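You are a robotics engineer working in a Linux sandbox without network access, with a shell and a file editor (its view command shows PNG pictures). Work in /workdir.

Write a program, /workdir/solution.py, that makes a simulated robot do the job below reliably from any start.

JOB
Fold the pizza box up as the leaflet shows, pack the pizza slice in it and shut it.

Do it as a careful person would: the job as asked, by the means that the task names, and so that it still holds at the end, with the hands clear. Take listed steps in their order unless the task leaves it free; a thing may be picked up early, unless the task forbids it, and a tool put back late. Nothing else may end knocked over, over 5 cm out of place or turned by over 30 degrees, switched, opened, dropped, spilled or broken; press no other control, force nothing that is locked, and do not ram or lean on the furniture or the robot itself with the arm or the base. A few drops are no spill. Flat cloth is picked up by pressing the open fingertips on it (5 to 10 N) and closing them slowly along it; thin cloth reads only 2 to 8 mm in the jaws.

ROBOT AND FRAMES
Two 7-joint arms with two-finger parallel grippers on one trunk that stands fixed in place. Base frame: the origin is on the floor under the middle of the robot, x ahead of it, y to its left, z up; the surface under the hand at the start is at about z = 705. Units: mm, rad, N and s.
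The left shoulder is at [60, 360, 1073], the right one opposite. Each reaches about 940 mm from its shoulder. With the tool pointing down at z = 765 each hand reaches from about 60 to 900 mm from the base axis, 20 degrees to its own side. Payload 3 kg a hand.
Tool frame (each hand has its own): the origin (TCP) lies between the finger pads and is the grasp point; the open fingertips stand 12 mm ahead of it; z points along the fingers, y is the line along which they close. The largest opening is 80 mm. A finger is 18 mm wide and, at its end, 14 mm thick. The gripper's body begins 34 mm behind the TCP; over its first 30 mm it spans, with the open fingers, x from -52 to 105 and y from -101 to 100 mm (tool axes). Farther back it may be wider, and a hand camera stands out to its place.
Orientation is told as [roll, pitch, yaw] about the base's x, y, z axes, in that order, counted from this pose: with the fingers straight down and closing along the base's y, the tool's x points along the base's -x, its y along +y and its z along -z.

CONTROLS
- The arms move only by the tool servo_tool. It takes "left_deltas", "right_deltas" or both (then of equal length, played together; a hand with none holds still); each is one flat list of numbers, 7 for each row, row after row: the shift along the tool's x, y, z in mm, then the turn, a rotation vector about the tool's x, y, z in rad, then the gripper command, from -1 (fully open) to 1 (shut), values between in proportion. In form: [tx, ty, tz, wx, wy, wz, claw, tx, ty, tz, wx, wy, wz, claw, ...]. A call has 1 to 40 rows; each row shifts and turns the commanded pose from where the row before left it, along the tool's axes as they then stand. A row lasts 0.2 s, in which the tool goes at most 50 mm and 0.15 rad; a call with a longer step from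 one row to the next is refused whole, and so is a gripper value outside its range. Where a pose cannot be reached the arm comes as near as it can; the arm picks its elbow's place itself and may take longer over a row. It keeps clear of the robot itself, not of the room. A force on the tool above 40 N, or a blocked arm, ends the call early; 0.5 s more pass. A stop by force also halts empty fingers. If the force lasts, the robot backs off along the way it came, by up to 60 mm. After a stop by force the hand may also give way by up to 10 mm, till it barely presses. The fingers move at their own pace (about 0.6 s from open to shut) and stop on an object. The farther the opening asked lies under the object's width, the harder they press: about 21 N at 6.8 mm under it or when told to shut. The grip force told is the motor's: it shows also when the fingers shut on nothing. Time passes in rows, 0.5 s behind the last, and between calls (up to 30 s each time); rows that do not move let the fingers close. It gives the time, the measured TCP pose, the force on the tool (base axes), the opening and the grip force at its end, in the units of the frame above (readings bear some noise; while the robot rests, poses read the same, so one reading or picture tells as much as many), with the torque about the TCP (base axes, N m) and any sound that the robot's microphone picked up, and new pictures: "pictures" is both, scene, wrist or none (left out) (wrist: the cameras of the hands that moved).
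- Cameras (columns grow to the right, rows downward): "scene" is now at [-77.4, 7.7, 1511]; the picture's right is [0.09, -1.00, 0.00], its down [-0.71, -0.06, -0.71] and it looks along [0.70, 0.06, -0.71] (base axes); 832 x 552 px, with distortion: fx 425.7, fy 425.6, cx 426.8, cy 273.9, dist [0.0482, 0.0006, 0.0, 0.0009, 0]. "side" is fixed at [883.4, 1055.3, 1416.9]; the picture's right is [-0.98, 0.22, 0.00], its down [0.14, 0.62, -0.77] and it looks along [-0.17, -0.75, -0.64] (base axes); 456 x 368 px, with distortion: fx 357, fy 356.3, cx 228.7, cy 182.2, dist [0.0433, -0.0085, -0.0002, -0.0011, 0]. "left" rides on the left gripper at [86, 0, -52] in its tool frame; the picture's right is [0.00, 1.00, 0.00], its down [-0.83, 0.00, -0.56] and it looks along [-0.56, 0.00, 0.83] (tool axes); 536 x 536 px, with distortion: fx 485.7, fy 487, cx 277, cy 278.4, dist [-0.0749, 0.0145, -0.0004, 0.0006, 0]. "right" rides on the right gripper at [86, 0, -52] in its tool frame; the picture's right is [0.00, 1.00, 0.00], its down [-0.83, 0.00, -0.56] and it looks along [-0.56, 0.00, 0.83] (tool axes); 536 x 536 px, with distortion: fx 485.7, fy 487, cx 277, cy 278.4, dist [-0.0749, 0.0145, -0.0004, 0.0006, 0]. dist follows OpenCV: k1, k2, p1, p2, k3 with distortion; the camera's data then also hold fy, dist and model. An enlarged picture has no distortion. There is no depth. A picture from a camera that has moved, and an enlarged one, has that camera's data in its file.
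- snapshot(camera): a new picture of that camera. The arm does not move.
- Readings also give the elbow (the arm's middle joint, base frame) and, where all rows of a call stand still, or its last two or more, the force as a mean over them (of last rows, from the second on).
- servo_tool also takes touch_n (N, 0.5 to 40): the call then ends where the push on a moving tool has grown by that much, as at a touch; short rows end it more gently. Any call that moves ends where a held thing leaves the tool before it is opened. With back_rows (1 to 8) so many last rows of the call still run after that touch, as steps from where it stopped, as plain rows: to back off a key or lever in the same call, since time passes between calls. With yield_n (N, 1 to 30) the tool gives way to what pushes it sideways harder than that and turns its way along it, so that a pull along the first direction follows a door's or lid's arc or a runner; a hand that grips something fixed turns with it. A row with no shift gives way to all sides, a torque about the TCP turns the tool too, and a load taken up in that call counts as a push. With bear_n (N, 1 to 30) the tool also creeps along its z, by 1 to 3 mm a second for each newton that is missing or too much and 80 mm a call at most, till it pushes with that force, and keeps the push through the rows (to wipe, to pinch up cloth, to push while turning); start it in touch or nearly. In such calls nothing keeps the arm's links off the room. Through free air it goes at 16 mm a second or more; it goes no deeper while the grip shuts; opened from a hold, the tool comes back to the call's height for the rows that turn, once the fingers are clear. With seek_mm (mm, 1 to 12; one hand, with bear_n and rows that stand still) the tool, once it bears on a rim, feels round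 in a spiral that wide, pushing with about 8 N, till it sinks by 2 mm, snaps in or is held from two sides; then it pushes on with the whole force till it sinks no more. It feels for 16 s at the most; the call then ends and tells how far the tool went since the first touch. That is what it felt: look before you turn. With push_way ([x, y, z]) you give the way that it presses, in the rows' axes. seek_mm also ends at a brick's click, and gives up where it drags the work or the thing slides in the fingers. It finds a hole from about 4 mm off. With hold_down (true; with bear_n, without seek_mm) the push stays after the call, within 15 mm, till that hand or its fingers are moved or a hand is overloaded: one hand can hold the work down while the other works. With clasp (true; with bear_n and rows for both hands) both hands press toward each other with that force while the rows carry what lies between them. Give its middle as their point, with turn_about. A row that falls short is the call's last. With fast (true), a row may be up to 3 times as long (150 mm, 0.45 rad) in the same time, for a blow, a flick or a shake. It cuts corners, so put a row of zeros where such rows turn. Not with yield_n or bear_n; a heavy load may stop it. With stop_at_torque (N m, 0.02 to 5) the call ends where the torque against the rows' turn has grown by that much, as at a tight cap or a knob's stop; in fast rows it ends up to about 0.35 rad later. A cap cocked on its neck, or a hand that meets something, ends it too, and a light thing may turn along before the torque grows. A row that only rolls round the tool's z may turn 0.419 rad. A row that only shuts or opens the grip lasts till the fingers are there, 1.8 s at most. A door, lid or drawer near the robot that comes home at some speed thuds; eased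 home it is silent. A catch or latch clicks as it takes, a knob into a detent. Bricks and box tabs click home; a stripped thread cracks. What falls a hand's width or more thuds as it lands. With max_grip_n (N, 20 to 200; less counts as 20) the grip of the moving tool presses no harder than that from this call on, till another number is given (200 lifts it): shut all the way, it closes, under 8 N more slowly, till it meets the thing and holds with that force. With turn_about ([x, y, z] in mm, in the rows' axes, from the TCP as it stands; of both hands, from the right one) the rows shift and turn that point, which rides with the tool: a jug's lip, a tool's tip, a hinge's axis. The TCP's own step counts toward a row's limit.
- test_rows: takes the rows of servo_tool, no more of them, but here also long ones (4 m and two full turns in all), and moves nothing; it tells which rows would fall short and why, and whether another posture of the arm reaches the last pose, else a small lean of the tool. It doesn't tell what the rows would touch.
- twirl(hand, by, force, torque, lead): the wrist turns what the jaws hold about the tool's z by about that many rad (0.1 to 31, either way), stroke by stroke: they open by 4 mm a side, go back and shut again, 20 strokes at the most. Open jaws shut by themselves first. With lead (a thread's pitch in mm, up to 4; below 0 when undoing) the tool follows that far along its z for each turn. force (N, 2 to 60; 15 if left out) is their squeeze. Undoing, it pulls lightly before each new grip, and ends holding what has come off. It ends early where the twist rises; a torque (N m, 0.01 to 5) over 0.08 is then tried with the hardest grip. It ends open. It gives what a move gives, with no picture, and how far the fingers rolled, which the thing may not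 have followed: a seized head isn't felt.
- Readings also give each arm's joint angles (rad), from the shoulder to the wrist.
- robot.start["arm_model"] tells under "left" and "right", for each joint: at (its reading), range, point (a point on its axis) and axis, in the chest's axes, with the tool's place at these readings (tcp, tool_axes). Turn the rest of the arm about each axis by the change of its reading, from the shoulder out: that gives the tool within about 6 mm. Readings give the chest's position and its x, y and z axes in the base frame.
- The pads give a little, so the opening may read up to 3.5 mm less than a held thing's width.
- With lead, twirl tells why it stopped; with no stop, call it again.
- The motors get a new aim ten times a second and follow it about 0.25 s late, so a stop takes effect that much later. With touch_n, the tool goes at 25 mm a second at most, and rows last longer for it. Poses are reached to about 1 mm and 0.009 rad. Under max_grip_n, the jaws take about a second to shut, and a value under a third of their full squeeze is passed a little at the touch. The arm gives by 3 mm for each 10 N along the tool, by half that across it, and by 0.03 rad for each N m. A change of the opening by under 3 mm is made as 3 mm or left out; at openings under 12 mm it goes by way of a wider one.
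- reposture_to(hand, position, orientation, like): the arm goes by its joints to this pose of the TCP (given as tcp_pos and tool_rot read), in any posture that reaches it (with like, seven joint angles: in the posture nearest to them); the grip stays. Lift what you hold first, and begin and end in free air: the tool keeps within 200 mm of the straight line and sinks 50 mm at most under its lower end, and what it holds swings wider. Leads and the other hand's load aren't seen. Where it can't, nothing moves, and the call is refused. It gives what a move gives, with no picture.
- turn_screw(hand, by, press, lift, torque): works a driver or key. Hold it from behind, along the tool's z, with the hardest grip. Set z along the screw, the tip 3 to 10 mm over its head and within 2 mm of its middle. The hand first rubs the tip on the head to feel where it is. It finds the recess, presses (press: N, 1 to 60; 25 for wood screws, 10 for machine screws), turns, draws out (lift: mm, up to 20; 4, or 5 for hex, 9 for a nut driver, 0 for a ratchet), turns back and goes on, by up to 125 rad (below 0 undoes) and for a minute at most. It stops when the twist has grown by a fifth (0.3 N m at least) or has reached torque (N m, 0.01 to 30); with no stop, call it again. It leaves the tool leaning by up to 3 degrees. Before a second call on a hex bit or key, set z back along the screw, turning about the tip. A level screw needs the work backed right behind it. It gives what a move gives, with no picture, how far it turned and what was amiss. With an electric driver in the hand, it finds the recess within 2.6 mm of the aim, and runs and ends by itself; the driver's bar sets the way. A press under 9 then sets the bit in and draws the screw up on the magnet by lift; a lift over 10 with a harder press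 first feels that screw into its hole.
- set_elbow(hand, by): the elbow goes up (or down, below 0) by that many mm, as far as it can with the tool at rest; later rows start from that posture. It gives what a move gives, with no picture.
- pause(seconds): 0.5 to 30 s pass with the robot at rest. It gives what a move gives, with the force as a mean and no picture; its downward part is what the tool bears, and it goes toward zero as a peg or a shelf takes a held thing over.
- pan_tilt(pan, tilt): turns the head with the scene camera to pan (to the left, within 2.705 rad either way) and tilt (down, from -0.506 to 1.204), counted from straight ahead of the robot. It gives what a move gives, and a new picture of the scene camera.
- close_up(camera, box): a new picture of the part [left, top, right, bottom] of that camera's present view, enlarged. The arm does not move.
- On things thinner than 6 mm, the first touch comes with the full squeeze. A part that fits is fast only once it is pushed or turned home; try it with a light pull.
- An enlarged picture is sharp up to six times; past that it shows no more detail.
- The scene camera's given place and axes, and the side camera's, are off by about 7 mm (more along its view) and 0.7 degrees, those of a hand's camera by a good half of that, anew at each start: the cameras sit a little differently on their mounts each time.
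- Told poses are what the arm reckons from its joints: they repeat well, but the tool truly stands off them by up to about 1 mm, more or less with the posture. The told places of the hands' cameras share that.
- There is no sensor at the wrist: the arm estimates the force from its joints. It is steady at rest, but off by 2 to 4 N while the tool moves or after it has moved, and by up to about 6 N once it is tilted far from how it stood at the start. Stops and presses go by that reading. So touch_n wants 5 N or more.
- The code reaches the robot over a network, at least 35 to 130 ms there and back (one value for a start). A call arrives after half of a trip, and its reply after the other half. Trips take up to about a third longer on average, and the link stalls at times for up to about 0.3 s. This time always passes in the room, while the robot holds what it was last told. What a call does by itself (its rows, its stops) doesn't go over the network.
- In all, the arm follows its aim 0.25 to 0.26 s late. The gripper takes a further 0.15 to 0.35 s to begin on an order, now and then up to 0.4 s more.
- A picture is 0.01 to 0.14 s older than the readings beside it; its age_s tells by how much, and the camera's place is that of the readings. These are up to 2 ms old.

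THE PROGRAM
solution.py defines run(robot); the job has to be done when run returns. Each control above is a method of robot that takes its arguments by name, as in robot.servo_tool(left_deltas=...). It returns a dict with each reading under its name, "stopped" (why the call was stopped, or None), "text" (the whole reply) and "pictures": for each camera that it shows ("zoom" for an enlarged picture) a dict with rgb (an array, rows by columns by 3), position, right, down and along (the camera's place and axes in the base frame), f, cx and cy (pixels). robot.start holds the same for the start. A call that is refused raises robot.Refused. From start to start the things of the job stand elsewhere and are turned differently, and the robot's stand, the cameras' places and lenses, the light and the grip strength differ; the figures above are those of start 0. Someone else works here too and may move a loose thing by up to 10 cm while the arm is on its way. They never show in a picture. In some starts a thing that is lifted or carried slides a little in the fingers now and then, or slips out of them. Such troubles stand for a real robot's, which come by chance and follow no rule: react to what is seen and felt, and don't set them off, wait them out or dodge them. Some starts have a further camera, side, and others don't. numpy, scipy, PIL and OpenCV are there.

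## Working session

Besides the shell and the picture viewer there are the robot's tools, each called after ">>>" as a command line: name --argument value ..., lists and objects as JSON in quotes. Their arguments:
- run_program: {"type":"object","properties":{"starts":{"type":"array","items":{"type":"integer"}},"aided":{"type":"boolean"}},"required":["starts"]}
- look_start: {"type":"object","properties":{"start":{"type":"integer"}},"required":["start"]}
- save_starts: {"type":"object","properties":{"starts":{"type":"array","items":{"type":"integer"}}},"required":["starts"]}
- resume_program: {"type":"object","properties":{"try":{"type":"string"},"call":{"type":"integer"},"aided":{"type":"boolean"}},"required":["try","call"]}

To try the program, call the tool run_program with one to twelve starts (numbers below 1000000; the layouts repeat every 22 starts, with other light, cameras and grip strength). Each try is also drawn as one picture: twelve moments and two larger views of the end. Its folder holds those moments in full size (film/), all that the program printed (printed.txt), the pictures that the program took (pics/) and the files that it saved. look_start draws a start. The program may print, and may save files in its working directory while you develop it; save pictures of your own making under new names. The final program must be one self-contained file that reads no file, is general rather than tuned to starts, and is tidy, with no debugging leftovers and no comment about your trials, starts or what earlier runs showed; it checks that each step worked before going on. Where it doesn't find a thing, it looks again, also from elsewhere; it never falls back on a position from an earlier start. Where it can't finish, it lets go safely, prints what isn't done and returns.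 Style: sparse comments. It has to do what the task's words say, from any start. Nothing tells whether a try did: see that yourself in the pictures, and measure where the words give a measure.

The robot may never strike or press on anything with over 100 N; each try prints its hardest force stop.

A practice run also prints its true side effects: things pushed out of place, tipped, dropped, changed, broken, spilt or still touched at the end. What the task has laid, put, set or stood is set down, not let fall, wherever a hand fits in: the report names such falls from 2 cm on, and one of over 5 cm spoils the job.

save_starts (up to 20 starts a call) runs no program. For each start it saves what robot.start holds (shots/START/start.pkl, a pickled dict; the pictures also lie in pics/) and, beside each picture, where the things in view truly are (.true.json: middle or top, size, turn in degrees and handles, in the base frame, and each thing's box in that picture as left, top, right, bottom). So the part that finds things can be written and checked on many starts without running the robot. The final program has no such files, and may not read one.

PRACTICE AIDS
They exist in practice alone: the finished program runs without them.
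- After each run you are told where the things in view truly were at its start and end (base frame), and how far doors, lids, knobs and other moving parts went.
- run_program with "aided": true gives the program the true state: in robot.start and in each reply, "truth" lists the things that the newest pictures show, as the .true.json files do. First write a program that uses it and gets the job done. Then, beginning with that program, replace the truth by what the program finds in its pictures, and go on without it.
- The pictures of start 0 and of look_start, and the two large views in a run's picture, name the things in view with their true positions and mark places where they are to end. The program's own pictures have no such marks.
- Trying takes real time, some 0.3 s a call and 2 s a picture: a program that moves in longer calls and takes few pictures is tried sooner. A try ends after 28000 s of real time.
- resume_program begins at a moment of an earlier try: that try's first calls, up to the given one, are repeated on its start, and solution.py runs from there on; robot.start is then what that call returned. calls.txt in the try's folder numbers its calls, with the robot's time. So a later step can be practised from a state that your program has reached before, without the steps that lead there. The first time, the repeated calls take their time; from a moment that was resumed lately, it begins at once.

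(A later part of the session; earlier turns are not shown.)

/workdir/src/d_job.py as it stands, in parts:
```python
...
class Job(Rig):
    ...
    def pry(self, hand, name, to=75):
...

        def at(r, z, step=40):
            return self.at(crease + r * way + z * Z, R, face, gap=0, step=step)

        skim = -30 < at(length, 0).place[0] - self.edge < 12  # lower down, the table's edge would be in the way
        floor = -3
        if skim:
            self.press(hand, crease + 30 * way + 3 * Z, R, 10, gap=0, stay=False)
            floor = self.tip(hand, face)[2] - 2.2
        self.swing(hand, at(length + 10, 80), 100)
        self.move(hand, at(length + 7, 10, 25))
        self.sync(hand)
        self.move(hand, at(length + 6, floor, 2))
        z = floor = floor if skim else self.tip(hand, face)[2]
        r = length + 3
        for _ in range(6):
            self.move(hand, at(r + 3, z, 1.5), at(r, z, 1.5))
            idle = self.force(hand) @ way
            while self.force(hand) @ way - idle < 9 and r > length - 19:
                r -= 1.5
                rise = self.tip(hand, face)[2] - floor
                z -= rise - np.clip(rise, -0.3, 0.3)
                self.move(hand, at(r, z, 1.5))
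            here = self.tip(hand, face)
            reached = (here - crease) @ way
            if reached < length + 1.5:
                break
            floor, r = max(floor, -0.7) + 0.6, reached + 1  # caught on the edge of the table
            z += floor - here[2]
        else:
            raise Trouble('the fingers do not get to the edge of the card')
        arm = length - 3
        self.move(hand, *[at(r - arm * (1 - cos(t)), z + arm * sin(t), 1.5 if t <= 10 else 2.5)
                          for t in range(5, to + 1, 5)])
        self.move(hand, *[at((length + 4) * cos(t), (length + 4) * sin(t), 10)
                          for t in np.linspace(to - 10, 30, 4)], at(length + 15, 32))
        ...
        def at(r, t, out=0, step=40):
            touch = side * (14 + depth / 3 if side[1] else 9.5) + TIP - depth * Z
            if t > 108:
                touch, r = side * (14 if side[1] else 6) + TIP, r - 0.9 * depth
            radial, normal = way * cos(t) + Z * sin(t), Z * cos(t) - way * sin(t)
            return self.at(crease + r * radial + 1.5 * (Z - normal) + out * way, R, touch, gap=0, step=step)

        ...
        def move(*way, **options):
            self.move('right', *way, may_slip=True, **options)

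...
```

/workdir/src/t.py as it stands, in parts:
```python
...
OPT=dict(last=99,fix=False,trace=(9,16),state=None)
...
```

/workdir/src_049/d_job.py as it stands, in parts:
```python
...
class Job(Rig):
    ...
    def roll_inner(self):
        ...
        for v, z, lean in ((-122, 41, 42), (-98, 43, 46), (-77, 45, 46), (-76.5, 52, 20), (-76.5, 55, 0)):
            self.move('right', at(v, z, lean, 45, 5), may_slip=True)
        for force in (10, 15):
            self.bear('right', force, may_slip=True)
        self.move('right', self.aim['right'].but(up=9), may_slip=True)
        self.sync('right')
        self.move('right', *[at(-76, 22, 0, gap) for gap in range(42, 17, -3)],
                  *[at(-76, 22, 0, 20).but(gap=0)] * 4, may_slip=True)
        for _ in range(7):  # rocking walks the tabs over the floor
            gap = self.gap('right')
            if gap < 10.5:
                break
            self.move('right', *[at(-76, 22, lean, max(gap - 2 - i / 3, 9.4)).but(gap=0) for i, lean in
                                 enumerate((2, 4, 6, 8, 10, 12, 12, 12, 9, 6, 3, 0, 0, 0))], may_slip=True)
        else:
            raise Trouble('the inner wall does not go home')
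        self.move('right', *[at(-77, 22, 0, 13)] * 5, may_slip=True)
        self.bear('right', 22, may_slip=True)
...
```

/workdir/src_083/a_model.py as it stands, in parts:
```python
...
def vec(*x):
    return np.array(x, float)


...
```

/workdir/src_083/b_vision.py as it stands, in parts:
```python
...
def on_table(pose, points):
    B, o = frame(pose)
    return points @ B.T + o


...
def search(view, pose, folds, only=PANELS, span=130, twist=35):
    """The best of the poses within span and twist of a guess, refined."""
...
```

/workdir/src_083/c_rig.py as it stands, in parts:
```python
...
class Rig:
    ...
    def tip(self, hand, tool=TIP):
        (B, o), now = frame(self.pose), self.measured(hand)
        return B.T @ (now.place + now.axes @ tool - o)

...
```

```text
truly, at the start (base frame, mm): pizza box middle [629.0, 32.0, 706.0], turned -13.0 degrees; pizza slice middle [638.0, -280.0, 726.0], turned -95.0 degrees; pizza box inside top [630.0, 33.0, 708.0], turned -13.0 degrees; pizza box left back ear middle [548.0, 153.0, 706.0], turned to 0.0 degrees (shut 90.0, open 0.0); pizza box back wall middle [652.0, 133.0, 706.0], turned to -0.0 degrees (shut 90.0, open 0.0); pizza box left side middle [526.0, 55.0, 706.0], turned to -0.0 degrees (shut 90.0, open 0.0); pizza box left lid wing middle [583.0, 253.0, 706.0], turned to 0.0 degrees (shut 90.0, open 0.0); pizza box lid middle [674.0, 229.0, 706.0], turned to 0.0 degrees (shut 90.0, open 0.0); pizza box right back ear middle [755.0, 106.0, 706.0], turned to 0.0 degrees (shut 90.0, open 0.0); pizza box left front ear middle [504.0, -43.0, 706.0], turned to -0.0 degrees (shut 90.0, open 0.0); pizza box right side middle [733.0, 8.0, 706.0], turned to -0.0 degrees (shut 90.0, open 0.0); pizza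 box front wall middle [606.0, -69.0, 706.0], turned to -0.0 degrees (shut 90.0, open 0.0); pizza box right lid wing middle [767.0, 212.0, 706.0], turned to 0.0 degrees (shut 90.0, open 0.0); pizza box wall top middle [599.0, -102.0, 706.0], turned to -0.0 degrees (shut 90.0, open 0.0); pizza box lid flap middle [694.0, 320.0, 706.0], turned to 0.0 degrees (shut 90.0, open 0.0); pizza box right front ear middle [711.0, -89.0, 706.0], turned to -0.0 degrees (shut 90.0, open 0.0)
truly, at the end (base frame, mm): pizza box middle [565.0, 173.0, 707.0], turned -2.0 degrees; pizza slice middle [638.0, -280.0, 726.0], turned -95.0 degrees; pizza box inside top [565.0, 175.0, 708.0], turned -2.0 degrees; pizza box inner wall middle [558.0, 4.0, 706.0], turned to 0.2 degrees (shut 90.0, open 0.0); pizza box wall top middle [559.0, 36.0, 706.0], turned to -0.2 degrees (shut 90.0, open 0.0); pizza box front wall middle [560.0, 69.0, 707.0], turned to -0.0 degrees (shut 90.0, open 0.0); pizza box left front ear middle [477.0, 77.0, 736.0], turned to -12.7 degrees (shut 90.0, open 0.0); pizza box right front ear middle [666.0, 69.0, 707.0], turned to 1.3 degrees (shut 90.0, open 0.0); pizza box left side middle [487.0, 176.0, 736.0], turned to 87.7 degrees (shut 90.0, open 0.0); pizza box right side middle [671.0, 169.0, 707.0], turned to 0.0 degrees (shut 90.0, open 0.0); pizza box back wall middle [569.0, 277.0, 707.0], turned to -0.0 degrees (shut 90.0, open 0.0); pizza box lid middle [573.0, 375.0, 707.0], turned to -0.0 degrees (shut 90.0, open 0.0); pizza box left back ear middle [485.0, 276.0, 736.0], turned to -12.8 degrees (shut 90.0, open 0.0); pizza box lid flap middle [577.0, 469.0, 707.0], turned to 0.0 degrees (shut 90.0, open 0.0); pizza box right back ear middle [675.0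, 269.0, 707.0], turned to 0.1 degrees (shut 90.0, open 0.0); pizza box left lid wing middle [479.0, 382.0, 707.0], turned to 0.0 degrees (shut 90.0, open 0.0)
truly, parts that move: pizza box left back ear turns from 90 (shut) to 0 (open) degrees: 0 at the start, -28.3 to 0 on the way, -12.8 at the end; pizza box back wall turns from 90 (shut) to 0 (open) degrees: -0 at the start, -0 to 0.1 on the way, -0 at the end; pizza box left side turns from 90 (shut) to 0 (open) degrees: -0 at the start, -0 to 148.6 on the way, 87.7 at the end; pizza box left lid wing turns from 90 (shut) to 0 (open) degrees: 0 at the start, 0 to 0 on the way, 0 at the end; pizza box lid turns from 90 (shut) to 0 (open) degrees: 0 at the start, 0 to 0.2 on the way, -0 at the end; pizza box right back ear turns from 90 (shut) to 0 (open) degrees: 0 at the start, 0 to 0.1 on the way, 0.1 at the end; pizza box left front ear turns from 90 (shut) to 0 (open) degrees: -0 at the start, -27.9 to 0.1 on the way, -12.7 at the end; pizza box right side turns from 90 (shut) to 0 (open) degrees: -0 at the start, -0 to -0 on the way, 0 at the end
[0] edge 430 plate [ 637. -279.] None [1] cal 0.0,-0.4,-0.1 at [558. 173.  -1.] W(-0.1,-0.2,-0.0) [2] near=34/36 (-0.3,-0.0,0.2 q1.0)  (-0.5,0.2,-0.1 q1.0) The box is folded, packed and shut.

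start 56: the program ran to its end; ended at 131 s after 63 calls; force stops 0; side effects: slice box inner is still touched; picture: runs/086_start56/film.png
truly, at the start (base frame, mm): pizza box middle [601.0, 223.0, 706.0], turned 26.0 degrees; pizza slice middle [560.0, -74.0, 726.0], turned -89.0 degrees; pizza box inside top [601.0, 225.0, 708.0], turned 26.0 degrees; pizza plate middle [565.0, -74.0, 714.0], turned -89.0 degrees; pizza box back wall middle [557.0, 317.0, 706.0], turned to -0.0 degrees (shut 90.0, open 0.0); pizza box right back ear middle [654.0, 359.0, 706.0], turned to 0.0 degrees (shut 90.0, open 0.0); pizza box right lid wing middle [598.0, 449.0, 706.0], turned to 0.0 degrees (shut 90.0, open 0.0); pizza box lid middle [514.0, 406.0, 706.0], turned to 0.0 degrees (shut 90.0, open 0.0); pizza box right side middle [697.0, 269.0, 706.0], turned to -0.0 degrees (shut 90.0, open 0.0); pizza box left lid wing middle [428.0, 368.0, 706.0], turned to 0.0 degrees (shut 90.0, open 0.0); pizza box lid flap middle [474.0, 490.0, 706.0], turned to 0.0 degrees (shut 90.0, open 0.0); pizza box left back ear middle [463.0, 268.0, 706.0], turned to 0.0 degrees (shut 90.0, open 0.0); coffee mill middle [740.0, -370.0, 788.0], turned -90.0 degrees; coffee mill drawer middle [718.0, -370.0, 737.0], slid to 0.0 (shut 0.0, open 75.0); pizza box left side middle [506.0, 177.0, 706.0], turned to -0.0 degrees (shut 90.0, open 0.0); pizza box inner wall middle [675.0, 71.0, 706.0], turned to -0.0 degrees (shut 90.0, open 0.0)
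truly, at the end (base frame, mm): pizza box middle [536.0, 244.0, 707.0], turned -9.0 degrees; pizza slice middle [560.0, -74.0, 726.0], turned -89.0 degrees; pizza box inside top [536.0, 246.0, 708.0], turned -9.0 degrees; pizza box inner wall middle [510.0, 77.0, 706.0], turned to 0.1 degrees (shut 90.0, open 0.0); pizza box wall top middle [515.0, 109.0, 706.0], turned to -0.1 degrees (shut 90.0, open 0.0); pizza box front wall middle [520.0, 142.0, 707.0], turned to -0.0 degrees (shut 90.0, open 0.0); pizza box left front ear middle [436.0, 160.0, 736.0], turned to -18.6 degrees (shut 90.0, open 0.0); pizza box right front ear middle [625.0, 129.0, 707.0], turned to 1.3 degrees (shut 90.0, open 0.0); pizza plate middle [565.0, -74.0, 714.0], turned -89.0 degrees; pizza box left side middle [460.0, 256.0, 736.0], turned to 89.2 degrees (shut 90.0, open 0.0); pizza box right side middle [641.0, 228.0, 707.0], turned to 0.0 degrees (shut 90.0, open 0.0); pizza box back wall middle [552.0, 347.0, 707.0], turned to -0.0 degrees (shut 90.0, open 0.0); pizza box lid middle [567.0, 444.0, 707.0], turned to -0.0 degrees (shut 90.0, open 0.0); pizza box left back ear middle [466.0, 355.0, 736.0], turned to -18.6 degrees (shut 90.0, open 0.0); pizza box lid flap middle [581.0, 537.0, 707.0], turned to 0.0 degrees (shut 90.0, open 0.0); pizza box right back ear middle [656.0, 327.0, 707.0], turned to 0.2 degrees (shut 90.0, open 0.0)
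truly, parts that move: pizza box back wall turns from 90 (shut) to 0 (open) degrees: -0 at the start, -0 to 0.1 on the way, -0 at the end; pizza box right back ear turns from 90 (shut) to 0 (open) degrees: 0 at the start, 0 to 0.2 on the way, 0.2 at the end; pizza box right lid wing turns from 90 (shut) to 0 (open) degrees: 0 at the start, 0 to 0.1 on the way, 0.1 at the end; pizza box lid turns from 90 (shut) to 0 (open) degrees: 0 at the start, 0 to 0.2 on the way, -0 at the end; pizza box right side turns from 90 (shut) to 0 (open) degrees: -0 at the start, -0 to -0 on the way, 0 at the end; pizza box left lid wing turns from 90 (shut) to 0 (open) degrees: 0 at the start, 0 to 0.1 on the way, 0.1 at the end; pizza box lid flap turns from 90 (shut) to 0 (open) degrees: 0 at the start, 0 to 0 on the way, 0 at the end; pizza box left back ear turns from 90 (shut) to 0 (open) degrees: 0 at the start, -42.1 to 0 on the way, -18.6 at the end
[0] edge 390 plate [570. -74.] [565.0, -74.0, 714.0] [1] cal 0.4,0.9,0.3 at [529. 245.  -7.] W(-0.1,0.4,0.2) [2] near=34/34 (-0.8,0.5,0.4 q1.0)  (-0.1,0.6,0.0 q0.9) The box is folded, packed and shut.

start 222: the program ran to its end; ended at 140 s after 68 calls; force stops 0; side effects: slice box inner is still touched; picture: runs/086_start222/film.png
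truly, at the start (base frame, mm): pizza box middle [626.0, 179.0, 706.0], turned 21.0 degrees; pizza slice middle [673.0, -182.0, 726.0], turned -92.0 degrees; pizza box inside top [625.0, 180.0, 708.0], turned 21.0 degrees; pizza box back wall middle [589.0, 276.0, 706.0], turned to -0.0 degrees (shut 90.0, open 0.0); pizza box right back ear middle [689.0, 310.0, 706.0], turned to 0.0 degrees (shut 90.0, open 0.0); pizza box lid middle [554.0, 368.0, 706.0], turned to 0.0 degrees (shut 90.0, open 0.0); pizza box right lid wing middle [641.0, 405.0, 706.0], turned to 0.0 degrees (shut 90.0, open 0.0); pizza box left back ear middle [491.0, 235.0, 706.0], turned to 0.0 degrees (shut 90.0, open 0.0); pizza box right side middle [725.0, 217.0, 706.0], turned to -0.0 degrees (shut 90.0, open 0.0); pizza plate middle [677.0, -182.0, 714.0], turned -92.0 degrees; pizza box left lid wing middle [465.0, 338.0, 706.0], turned to 0.0 degrees (shut 90.0, open 0.0); pizza box left side middle [526.0, 141.0, 706.0], turned to -0.0 degrees (shut 90.0, open 0.0); pizza box lid flap middle [521.0, 456.0, 706.0], turned to 0.0 degrees (shut 90.0, open 0.0); pizza box front wall middle [663.0, 82.0, 706.0], turned to -0.0 degrees (shut 90.0, open 0.0); pizza box right front ear middle [760.0, 123.0, 706.0], turned to -0.0 degrees (shut 90.0, open 0.0); pizza box wall top middle [674.0, 51.0, 706.0], turned to -0.0 degrees (shut 90.0, open 0.0)
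truly, at the end (base frame, mm): pizza box middle [561.0, 177.0, 707.0], turned 0.0 degrees; pizza slice middle [673.0, -182.0, 726.0], turned -92.0 degrees; pizza box inside top [561.0, 178.0, 708.0], turned 0.0 degrees; pizza box inner wall middle [561.0, 8.0, 706.0], turned to 0.2 degrees (shut 90.0, open 0.0); pizza box wall top middle [561.0, 40.0, 706.0], turned to -0.2 degrees (shut 90.0, open 0.0); pizza box front wall middle [561.0, 73.0, 707.0], turned to -0.0 degrees (shut 90.0, open 0.0); pizza box left front ear middle [477.0, 77.0, 736.0], turned to -13.7 degrees (shut 90.0, open 0.0); pizza box right front ear middle [667.0, 77.0, 707.0], turned to 1.3 degrees (shut 90.0, open 0.0); pizza box left side middle [483.0, 176.0, 736.0], turned to 88.1 degrees (shut 90.0, open 0.0); pizza box right side middle [667.0, 177.0, 707.0], turned to 0.0 degrees (shut 90.0, open 0.0); pizza plate middle [677.0, -182.0, 714.0], turned -92.0 degrees; pizza box back wall middle [560.0, 280.0, 707.0], turned to -0.0 degrees (shut 90.0, open 0.0); pizza box lid middle [559.0, 379.0, 707.0], turned to -0.0 degrees (shut 90.0, open 0.0); pizza box left back ear middle [475.0, 275.0, 736.0], turned to -14.0 degrees (shut 90.0, open 0.0); pizza box lid flap middle [559.0, 473.0, 707.0], turned to 0.0 degrees (shut 90.0, open 0.0); pizza box right back ear middle [666.0, 277.0, 707.0], turned to 0.2 degrees (shut 90.0, open 0.0)
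truly, parts that move: pizza box back wall turns from 90 (shut) to 0 (open) degrees: -0 at the start, -0 to 0.1 on the way, -0 at the end; pizza box right back ear turns from 90 (shut) to 0 (open) degrees: 0 at the start, 0 to 0.2 on the way, 0.2 at the end; pizza box lid turns from 90 (shut) to 0 (open) degrees: 0 at the start, 0 to 0.2 on the way, -0 at the end; pizza box right lid wing turns from 90 (shut) to 0 (open) degrees: 0 at the start, 0 to 0 on the way, 0 at the end; pizza box left back ear turns from 90 (shut) to 0 (open) degrees: 0 at the start, -31.2 to 0 on the way, -14 at the end; pizza box right side turns from 90 (shut) to 0 (open) degrees: -0 at the start, -0 to -0 on the way, 0 at the end; pizza box left lid wing turns from 90 (shut) to 0 (open) degrees: 0 at the start, 0 to 0.1 on the way, 0.1 at the end; pizza box left side turns from 90 (shut) to 0 (open) degrees: -0 at the start, -0.1 to 149.3 on the way, 88.1 at the end
[0] edge 434 plate [ 677. -178.] [677.0, -182.0, 714.0] [1] cal 1.2,1.3,0.8 at [555. 177.   2.] W(1.1,0.5,0.8) [2] near=34/35 (1.1,0.8,1.1 q1.0)  (1.1,0.3,0.7 q0.9) The box is folded, packed and shut.

start 239: the program ran to its end; ended at 144 s after 71 calls; force stops 0; side effects: slice box inner is still touched; picture: runs/086_start239/film.png
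truly, at the start (base frame, mm): pizza box middle [677.0, 107.0, 706.0], turned 20.0 degrees; pizza slice middle [624.0, -216.0, 726.0], turned -103.0 degrees; pizza box inside top [676.0, 109.0, 708.0], turned 20.0 degrees; pizza plate middle [629.0, -217.0, 714.0], turned -103.0 degrees; pizza box back wall middle [641.0, 205.0, 706.0], turned to -0.0 degrees (shut 90.0, open 0.0); pizza box lid middle [607.0, 297.0, 706.0], turned to 0.0 degrees (shut 90.0, open 0.0); pizza box left back ear middle [543.0, 165.0, 706.0], turned to 0.0 degrees (shut 90.0, open 0.0); pizza box left lid wing middle [517.0, 268.0, 706.0], turned to 0.0 degrees (shut 90.0, open 0.0); pizza box right back ear middle [742.0, 238.0, 706.0], turned to 0.0 degrees (shut 90.0, open 0.0); pizza box right lid wing middle [694.0, 333.0, 706.0], turned to 0.0 degrees (shut 90.0, open 0.0); pizza box left side middle [577.0, 71.0, 706.0], turned to -0.0 degrees (shut 90.0, open 0.0); pizza box lid flap middle [575.0, 385.0, 706.0], turned to 0.0 degrees (shut 90.0, open 0.0); pizza box left front ear middle [612.0, -23.0, 706.0], turned to -0.0 degrees (shut 90.0, open 0.0); pizza box right side middle [776.0, 144.0, 706.0], turned to -0.0 degrees (shut 90.0, open 0.0); pizza box front wall middle [712.0, 10.0, 706.0], turned to -0.0 degrees (shut 90.0, open 0.0); pizza box inner wall middle [735.0, -52.0, 706.0], turned to -0.0 degrees (shut 90.0, open 0.0)
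truly, at the end (base frame, mm): pizza box middle [564.0, 172.0, 707.0], turned 0.0 degrees; pizza slice middle [624.0, -216.0, 726.0], turned -103.0 degrees; pizza box inside top [564.0, 173.0, 708.0], turned 0.0 degrees; pizza box inner wall middle [562.0, 3.0, 706.0], turned to 0.2 degrees (shut 90.0, open 0.0); pizza box wall top middle [563.0, 35.0, 706.0], turned to -0.2 degrees (shut 90.0, open 0.0); pizza box front wall middle [563.0, 68.0, 707.0], turned to -0.0 degrees (shut 90.0, open 0.0); pizza box left front ear middle [479.0, 73.0, 736.0], turned to -13.4 degrees (shut 90.0, open 0.0); pizza box right front ear middle [669.0, 71.0, 707.0], turned to 1.3 degrees (shut 90.0, open 0.0); pizza box left side middle [486.0, 172.0, 736.0], turned to 88.0 degrees (shut 90.0, open 0.0); pizza box right side middle [670.0, 171.0, 707.0], turned to 0.0 degrees (shut 90.0, open 0.0); pizza plate middle [629.0, -217.0, 714.0], turned -103.0 degrees; pizza box back wall middle [565.0, 275.0, 707.0], turned to -0.0 degrees (shut 90.0, open 0.0); pizza box lid middle [566.0, 374.0, 707.0], turned to -0.0 degrees (shut 90.0, open 0.0); pizza box left back ear middle [480.0, 272.0, 736.0], turned to -13.6 degrees (shut 90.0, open 0.0); pizza box lid flap middle [566.0, 468.0, 707.0], turned to 0.0 degrees (shut 90.0, open 0.0); pizza box right back ear middle [671.0, 271.0, 707.0], turned to 0.1 degrees (shut 90.0, open 0.0)
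truly, parts that move: pizza box back wall turns from 90 (shut) to 0 (open) degrees: -0 at the start, -0 to 0.2 on the way, -0 at the end; pizza box lid turns from 90 (shut) to 0 (open) degrees: 0 at the start, 0 to 0 on the way, -0 at the end; pizza box left back ear turns from 90 (shut) to 0 (open) degrees: 0 at the start, -30.7 to 0 on the way, -13.6 at the end; pizza box left lid wing turns from 90 (shut) to 0 (open) degrees: 0 at the start, 0 to 0 on the way, 0 at the end; pizza box right back ear turns from 90 (shut) to 0 (open) degrees: 0 at the start, 0 to 0.2 on the way, 0.1 at the end; pizza box right lid wing turns from 90 (shut) to 0 (open) degrees: 0 at the start, 0 to 0.1 on the way, 0.1 at the end; pizza box left side turns from 90 (shut) to 0 (open) degrees: -0 at the start, -0 to 149.2 on the way, 88 at the end; pizza box lid flap turns from 90 (shut) to 0 (open) degrees: 0 at the start, 0 to 0 on the way, 0 at the end
[0] edge 433 plate [ 626. -220.] [629.0, -217.0, 714.0] [1] cal -0.8,0.6,-0.0 at [556. 172.   1.] W(-1.0,0.9,-0.1) [2] near=34/35 (-1.4,0.8,0.2 q0.9)  (-1.2,0.7,-0.2 q0.9) The box is folded, packed and shut.
```

```bash
cd /workdir; src/mk; for d in runs/086_start*; do python3 - $d <<'E'
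import sys,re
L=open(sys.argv[1]+'/trace.txt').read().split('STEP 2')[1].split('\n')
lv=[re.search(r'tip (\S+)',l)[1].split(',')[2] for l in L if 'bear<bear_down l' in l]
q=[(re.search(r'tip (\S+)',l)[1].split(','),re.search(r' F (\S+)',l)[1].split(',')) for l in L if ' pry<' in l]
print(sys.argv[1][9:],'card',lv,' '.join(f"{float(a[2])-(float(lv[0])-3 if lv else 0):.1f}({-float(f[0]):.0f})" for a,f in q[1:-2]),'end u',q[-3][0][0])
E
done
```

```text
start10 card ['3.6'] 0.7(2) 1.1(1) 1.4(2) 1.4(3) 1.0(3) 1.3(4) 1.2(9) 1.2(10) 1.5(10) end u -146.3
start168 card ['3.5'] 0.8(0) 0.3(-1) 0.6(-0) 0.9(-1) 0.9(-2) 1.2(2) 1.2(6) 1.2(7) 1.2(9) end u -146.1
start210 card ['3.9'] 0.8(1) 0.1(1) 0.7(0) 1.2(-0) 1.7(1) 1.2(1) 1.2(5) 1.1(8) 1.1(9) 1.3(11) end u -144.7
start212 card ['3.2'] 1.7(1) 1.3(1) 0.4(1) 1.1(2) 1.4(2) 1.3(3) 1.1(4) 1.1(8) 1.0(11) end u -145.8
start213 card ['3.4'] 1.4(-1) 2.0(-1) 1.3(2) 1.2(1) 1.2(4) 1.4(7) 1.3(9) end u -147.9
start218 card ['3.2'] 1.2(-0) 1.0(-0) 1.1(-2) 1.7(-2) 0.8(0) 0.8(2) 0.7(4) 0.8(5) 0.5(8) 0.5(11) end u -143.1
start222 card ['3.5'] 1.0(-2) 1.6(-2) 1.0(-1) 1.1(2) 1.0(4) 1.0(6) 1.1(6) 0.9(8) end u -146.3
start234 card ['3.3'] 1.3(-0) 0.3(3) 0.4(6) 0.4(9) 0.4(11) 0.5(16) 1.7(-1) 1.9(-0) 1.5(-1) 1.5(-1) 1.9(1) 1.4(2) 1.3(2) 1.7(5) 1.5(6) 1.4(7) 1.6(7) 1.6(9) end u -142.7
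start239 card ['3.4'] 0.8(-1) 0.5(-1) 1.1(-1) 1.2(-0) 1.0(0) 1.0(2) 0.7(5) 0.9(6) 1.1(7) 0.8(8) end u -142.8
start252 card ['2.3'] 0.4(-1) 1.2(-0) 0.9(4) 1.0(7) 1.0(10) 0.6(-0) 1.7(-1) 2.5(-0) 1.9(-0) 2.0(0) 1.9(4) 1.6(4) 2.0(7) 2.1(8) 1.9(9) end u -142.9
start56 card ['3.4'] 1.5(-0) 2.3(0) 1.2(2) 1.1(0) 1.1(3) 1.2(3) 1.3(7) 1.5(9) 1.4(11) end u -147.0
start8 card ['3.3'] 0.9(1) 1.1(3) 1.1(7) 1.2(12) 1.2(15) 1.1(1) 1.1(5) 1.2(8) 1.2(10) 3.0(-0) 2.2(1) 2.6(1) 2.1(1) 1.8(1) 1.9(4) 1.8(6) 2.1(6) 1.9(7) 1.7(9) 1.8(9) end u -142.2
```

```bash
cd /workdir; python3 - <<'E'
p='src/d_job.py'; s=open(p).read()
s=s.replace("            floor = self.tip(hand, face)[2] - 2.2\n","            floor = self.tip(hand, face)[2] - 1.4\n")
s=s.replace("        for _ in range(6):\n            self.move(hand, at(r + 3, z, 1.5)","        for _ in range(7):\n            self.move(hand, at(r + 3, z, 1.5)")
s=s.replace("max(floor, -0.7) + 0.6, reached + 1","max(floor, -0.7) + 0.4, reached + 1")
open(p,'w').write(s)
E
cat > dev/pry2.py <<'E'
import sys,re,glob
for d in sorted(glob.glob(f'runs/{sys.argv[1]}_start*')):
  for B in open(d+'/trace.txt').read().split('STEP ')[1:]:
    L=B.split('\n')
    lv=[re.search(r'tip (\S+)',l)[1].split(',')[2] for l in L if 'bear<bear_down l' in l and int(L[0]) in (2,11)]
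    q=[(re.search(r'tip (\S+)',l)[1].split(','),re.search(r' F (\S+)',l)[1].split(',')) for l in L if ' pry<' in l]
    k=0 if int(L[0]) in (2,3,11,12) else 1
    if q and (lv or len(sys.argv)>2): print(d[9:],L[0],'card',lv,' '.join(f"{float(a[2])-(float(lv[0])-3 if lv else 0):.1f}({abs(float(f[k])):.0f})" for a,f in q[1:-2]),'end',q[-3][0][k])
E
cat > src/t_shift.py <<'E'
_tp=tray_place
def tray_place(plate,edge):
    p=_tp(plate,edge); d=OPT['ds'][int(abs(plate[0])*1000)%len(OPT['ds'])]
    x=on_table(p,vec((-135.8,-35,0)))[0][0]
    q=p+vec(edge+d-x,0,0)
    return q if abs(q[0]-p[0])<25 else p
OPT['ds']=(0,3,6,9)
E
(cat src/dbg.py src/t_shift.py; echo "OPT.update(fix=False,trace=(),last=2)") > src/t.py; src/mk t; grep -n "def on_table" -A5 src/*.py
```

```text
src/b_vision.py:76:def on_table(pose, points):
src/b_vision.py-77-    B, o = frame(pose)
src/b_vision.py-78-    return points @ B.T + o
src/b_vision.py-79-
src/b_vision.py-80-
src/b_vision.py-81-def faces(view, pose, folds):
```

>>> run_program --starts '[252,234,8,210,32,30,36,37,34,120]' --aided true

```text
start 252: the program ran to its end; ended at 191 s after 105 calls; force stops 0; side effects: slice box inner is still touched; picture: runs/087_start252/film.png
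truly, at the start (base frame, mm): pizza box middle [609.0, 229.0, 706.0], turned 5.0 degrees; pizza slice middle [569.0, -84.0, 726.0], turned -86.0 degrees; pizza box inside top [609.0, 230.0, 708.0], turned 5.0 degrees; pizza box left back ear middle [494.0, 318.0, 706.0], turned to 0.0 degrees (shut 90.0, open 0.0); pizza box back wall middle [599.0, 332.0, 706.0], turned to -0.0 degrees (shut 90.0, open 0.0); pizza box left side middle [503.0, 219.0, 706.0], turned to -0.0 degrees (shut 90.0, open 0.0); pizza box left lid wing middle [496.0, 424.0, 706.0], turned to 0.0 degrees (shut 90.0, open 0.0); pizza box lid middle [590.0, 430.0, 706.0], turned to 0.0 degrees (shut 90.0, open 0.0); pizza plate middle [573.0, -84.0, 714.0], turned -86.0 degrees; pizza box right back ear middle [705.0, 338.0, 706.0], turned to 0.0 degrees (shut 90.0, open 0.0); coffee mill crank middle [740.0, -437.0, 903.0], turned to 0.0 degrees (shut 0.0, open 360.0); pizza box right side middle [715.0, 239.0, 706.0], turned to -0.0 degrees (shut 90.0, open 0.0); pizza box left front ear middle [513.0, 119.0, 706.0], turned to -0.0 degrees (shut 90.0, open 0.0); pizza box right lid wing middle [683.0, 442.0, 706.0], turned to 0.0 degrees (shut 90.0, open 0.0); pizza box front wall middle [619.0, 125.0, 706.0], turned to -0.0 degrees (shut 90.0, open 0.0); coffee mill middle [740.0, -370.0, 788.0], turned -90.0 degrees
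truly, at the end (base frame, mm): pizza box middle [537.0, 232.0, 707.0], turned -11.0 degrees; pizza slice middle [569.0, -84.0, 726.0], turned -86.0 degrees; pizza box inside top [537.0, 234.0, 708.0], turned -11.0 degrees; pizza box inner wall middle [504.0, 66.0, 706.0], turned to 0.2 degrees (shut 90.0, open 0.0); pizza box wall top middle [511.0, 98.0, 706.0], turned to -0.2 degrees (shut 90.0, open 0.0); pizza box front wall middle [517.0, 130.0, 707.0], turned to -0.0 degrees (shut 90.0, open 0.0); pizza box left front ear middle [435.0, 151.0, 736.0], turned to -12.3 degrees (shut 90.0, open 0.0); pizza box right front ear middle [622.0, 113.0, 707.0], turned to 1.0 degrees (shut 90.0, open 0.0); pizza plate middle [573.0, -84.0, 714.0], turned -86.0 degrees; pizza box left side middle [461.0, 247.0, 736.0], turned to 87.6 degrees (shut 90.0, open 0.0); pizza box right side middle [641.0, 212.0, 707.0], turned to 0.0 degrees (shut 90.0, open 0.0); pizza box back wall middle [557.0, 334.0, 707.0], turned to -0.0 degrees (shut 90.0, open 0.0); pizza box left back ear middle [474.0, 346.0, 736.0], turned to -12.4 degrees (shut 90.0, open 0.0); pizza box lid middle [576.0, 431.0, 707.0], turned to -0.0 degrees (shut 90.0, open 0.0); pizza box lid flap middle [594.0, 523.0, 707.0], turned to 0.0 degrees (shut 90.0, open 0.0); pizza box right back ear middle [660.0, 310.0, 707.0], turned to 0.1 degrees (shut 90.0, open 0.0)
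truly, parts that move: pizza box left back ear turns from 90 (shut) to 0 (open) degrees: 0 at the start, -28 to 0 on the way, -12.4 at the end; pizza box back wall turns from 90 (shut) to 0 (open) degrees: -0 at the start, -0 to -0 on the way, -0 at the end; pizza box left side turns from 90 (shut) to 0 (open) degrees: -0 at the start, -0 to 148.5 on the way, 87.6 at the end; pizza box left lid wing turns from 90 (shut) to 0 (open) degrees: 0 at the start, 0 to 0 on the way, 0 at the end; pizza box lid turns from 90 (shut) to 0 (open) degrees: 0 at the start, 0 to 0 on the way, -0 at the end; pizza box right back ear turns from 90 (shut) to 0 (open) degrees: 0 at the start, 0 to 0.1 on the way, 0.1 at the end; coffee mill crank turns from 0 (shut) to 360 (open) degrees: 0 at the start, 0 to 0 on the way, 0 at the end; pizza box right side turns from 90 (shut) to 0 (open) degrees: -0 at the start, -0 to -0 on the way, 0 at the end
[0] edge 378 plate [570. -84.] [573.0, -84.0, 714.0] [1] cal -0.8,2.7,0.3 at [527. 235.  -9.] W(-1.0,2.7,0.2) [2] near=-0/0 (-0.9,3.0,0.4 q1.0)   the panel has stayed at -0 degrees
near=-0/0 (-0.7,3.6,0.5 q1.0) [2] near=34/34 (-1.5,3.4,0.8 q1.0)  (-1.4,3.3,0.3 q1.0) The box is folded, packed and shut.

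start 234: the program ran to its end; ended at 136 s after 71 calls; force stops 0; side effects: slice box inner is still touched; picture: runs/087_start234/film.png
truly, at the start (base frame, mm): pizza box middle [577.0, 104.0, 706.0], turned 28.0 degrees; pizza slice middle [599.0, -220.0, 726.0], turned -93.0 degrees; pizza box inside top [577.0, 105.0, 708.0], turned 28.0 degrees; pizza plate middle [604.0, -220.0, 714.0], turned -93.0 degrees; pizza box lid middle [484.0, 283.0, 706.0], turned to 0.0 degrees (shut 90.0, open 0.0); pizza box left lid wing middle [399.0, 242.0, 706.0], turned to 0.0 degrees (shut 90.0, open 0.0); pizza box back wall middle [529.0, 196.0, 706.0], turned to -0.0 degrees (shut 90.0, open 0.0); pizza box left back ear middle [437.0, 143.0, 706.0], turned to 0.0 degrees (shut 90.0, open 0.0); pizza box lid flap middle [440.0, 366.0, 706.0], turned to -0.0 degrees (shut 90.0, open 0.0); pizza box right lid wing middle [565.0, 330.0, 706.0], turned to 0.0 degrees (shut 90.0, open 0.0); pizza box inner wall middle [656.0, -46.0, 706.0], turned to -0.0 degrees (shut 90.0, open 0.0); pizza box right back ear middle [625.0, 242.0, 706.0], turned to 0.0 degrees (shut 90.0, open 0.0); pizza box left front ear middle [530.0, -34.0, 706.0], turned to -0.0 degrees (shut 90.0, open 0.0); pizza box wall top middle [641.0, -17.0, 706.0], turned to -0.0 degrees (shut 90.0, open 0.0); pizza box left side middle [483.0, 55.0, 706.0], turned to -0.0 degrees (shut 90.0, open 0.0); coffee mill crank middle [740.0, -587.0, 903.0], turned to 0.0 degrees (shut 0.0, open 360.0)
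truly, at the end (base frame, mm): pizza box middle [537.0, 186.0, 707.0], turned -1.0 degrees; pizza box inside top [537.0, 188.0, 708.0], turned -1.0 degrees; pizza box inner wall middle [535.0, 17.0, 706.0], turned to 0.2 degrees (shut 90.0, open 0.0); pizza box wall top middle [535.0, 49.0, 706.0], turned to -0.2 degrees (shut 90.0, open 0.0); pizza box front wall middle [536.0, 82.0, 707.0], turned to -0.0 degrees (shut 90.0, open 0.0); pizza box left front ear middle [452.0, 87.0, 736.0], turned to -11.8 degrees (shut 90.0, open 0.0); pizza box right front ear middle [642.0, 85.0, 707.0], turned to 1.0 degrees (shut 90.0, open 0.0); pizza box left side middle [459.0, 187.0, 736.0], turned to 87.2 degrees (shut 90.0, open 0.0); pizza box right side middle [643.0, 185.0, 707.0], turned to 0.0 degrees (shut 90.0, open 0.0); pizza plate middle [604.0, -220.0, 714.0], turned -93.0 degrees; pizza box back wall middle [538.0, 290.0, 707.0], turned to -0.0 degrees (shut 90.0, open 0.0); pizza box lid middle [539.0, 388.0, 707.0], turned to -0.0 degrees (shut 90.0, open 0.0); pizza box left back ear middle [454.0, 286.0, 736.0], turned to -12.0 degrees (shut 90.0, open 0.0); pizza box lid flap middle [539.0, 482.0, 707.0], turned to 0.0 degrees (shut 90.0, open 0.0); pizza box right back ear middle [644.0, 285.0, 707.0], turned to 0.4 degrees (shut 90.0, open 0.0); pizza box left lid wing middle [444.0, 393.0, 707.0], turned to 0.0 degrees (shut 90.0, open 0.0)
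truly, parts that move: pizza box lid turns from 90 (shut) to 0 (open) degrees: 0 at the start, 0 to 0 on the way, -0 at the end; pizza box left lid wing turns from 90 (shut) to 0 (open) degrees: 0 at the start, 0 to 0 on the way, 0 at the end; pizza box back wall turns from 90 (shut) to 0 (open) degrees: -0 at the start, -0 to -0 on the way, -0 at the end; pizza box left back ear turns from 90 (shut) to 0 (open) degrees: 0 at the start, -27.8 to 0 on the way, -12 at the end; pizza box lid flap turns from 90 (shut) to 0 (open) degrees: -0 at the start, -0 to -0 on the way, 0 at the end; pizza box right lid wing turns from 90 (shut) to 0 (open) degrees: 0 at the start, 0 to 0 on the way, 0 at the end; pizza box inner wall turns from 90 (shut) to 0 (open) degrees: -0 at the start, -0 to 0.2 on the way, 0.2 at the end; pizza box right back ear turns from 90 (shut) to 0 (open) degrees: 0 at the start, 0 to 0.4 on the way, 0.4 at the end
[0] edge 377 plate [ 596. -217.] [604.0, -220.0, 714.0] [1] cal -0.6,0.9,0.2 at [526. 188.   2.] W(-1.0,1.3,0.1) [2] near=34/36 (-1.8,1.6,0.4 q1.0)  (-1.2,0.9,-0.0 q1.0) The box is folded, packed and shut.

start 8: the program ran to its end; ended at 137 s after 71 calls; force stops 0; side effects: slice box inner is still touched; picture: runs/087_start8/film.png
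truly, at the start (base frame, mm): pizza box middle [630.0, 131.0, 706.0], turned 10.0 degrees; pizza slice middle [586.0, -232.0, 726.0], turned -85.0 degrees; pizza box inside top [630.0, 133.0, 708.0], turned 10.0 degrees; pizza box left back ear middle [508.0, 212.0, 706.0], turned to 0.0 degrees (shut 90.0, open 0.0); pizza box left lid wing middle [502.0, 318.0, 706.0], turned to 0.0 degrees (shut 90.0, open 0.0); pizza plate middle [590.0, -232.0, 714.0], turned -85.0 degrees; pizza box left side middle [525.0, 113.0, 706.0], turned to -0.0 degrees (shut 90.0, open 0.0); pizza box back wall middle [612.0, 234.0, 706.0], turned to -0.0 degrees (shut 90.0, open 0.0); pizza box lid middle [595.0, 331.0, 706.0], turned to 0.0 degrees (shut 90.0, open 0.0); pizza box lid flap middle [579.0, 423.0, 706.0], turned to 0.0 degrees (shut 90.0, open 0.0); pizza box left front ear middle [543.0, 15.0, 706.0], turned to -0.0 degrees (shut 90.0, open 0.0); pizza box right lid wing middle [688.0, 350.0, 706.0], turned to 0.0 degrees (shut 90.0, open 0.0); pizza box right back ear middle [717.0, 248.0, 706.0], turned to 0.0 degrees (shut 90.0, open 0.0); pizza box inner wall middle [659.0, -35.0, 706.0], turned to -0.0 degrees (shut 90.0, open 0.0); pizza box front wall middle [648.0, 29.0, 706.0], turned to -0.0 degrees (shut 90.0, open 0.0); pizza box wall top middle [654.0, -3.0, 706.0], turned to -0.0 degrees (shut 90.0, open 0.0)
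truly, at the end (base frame, mm): pizza box middle [525.0, 182.0, 707.0], turned 0.0 degrees; pizza slice middle [586.0, -232.0, 726.0], turned -85.0 degrees; pizza box inside top [525.0, 184.0, 708.0], turned 0.0 degrees; pizza box inner wall middle [525.0, 13.0, 706.0], turned to 0.2 degrees (shut 90.0, open 0.0); pizza box wall top middle [525.0, 45.0, 706.0], turned to -0.2 degrees (shut 90.0, open 0.0); pizza box front wall middle [525.0, 78.0, 707.0], turned to -0.0 degrees (shut 90.0, open 0.0); pizza box left front ear middle [441.0, 83.0, 736.0], turned to -12.4 degrees (shut 90.0, open 0.0); pizza box right front ear middle [631.0, 82.0, 707.0], turned to 1.3 degrees (shut 90.0, open 0.0); pizza box left side middle [447.0, 182.0, 736.0], turned to 87.6 degrees (shut 90.0, open 0.0); pizza box right side middle [631.0, 182.0, 707.0], turned to 0.0 degrees (shut 90.0, open 0.0); pizza plate middle [590.0, -232.0, 714.0], turned -85.0 degrees; pizza box back wall middle [525.0, 286.0, 707.0], turned to -0.0 degrees (shut 90.0, open 0.0); pizza box lid middle [525.0, 384.0, 707.0], turned to -0.0 degrees (shut 90.0, open 0.0); pizza box left back ear middle [441.0, 282.0, 736.0], turned to -12.5 degrees (shut 90.0, open 0.0); pizza box lid flap middle [526.0, 478.0, 707.0], turned to 0.0 degrees (shut 90.0, open 0.0); pizza box right back ear middle [631.0, 282.0, 707.0], turned to 0.2 degrees (shut 90.0, open 0.0)
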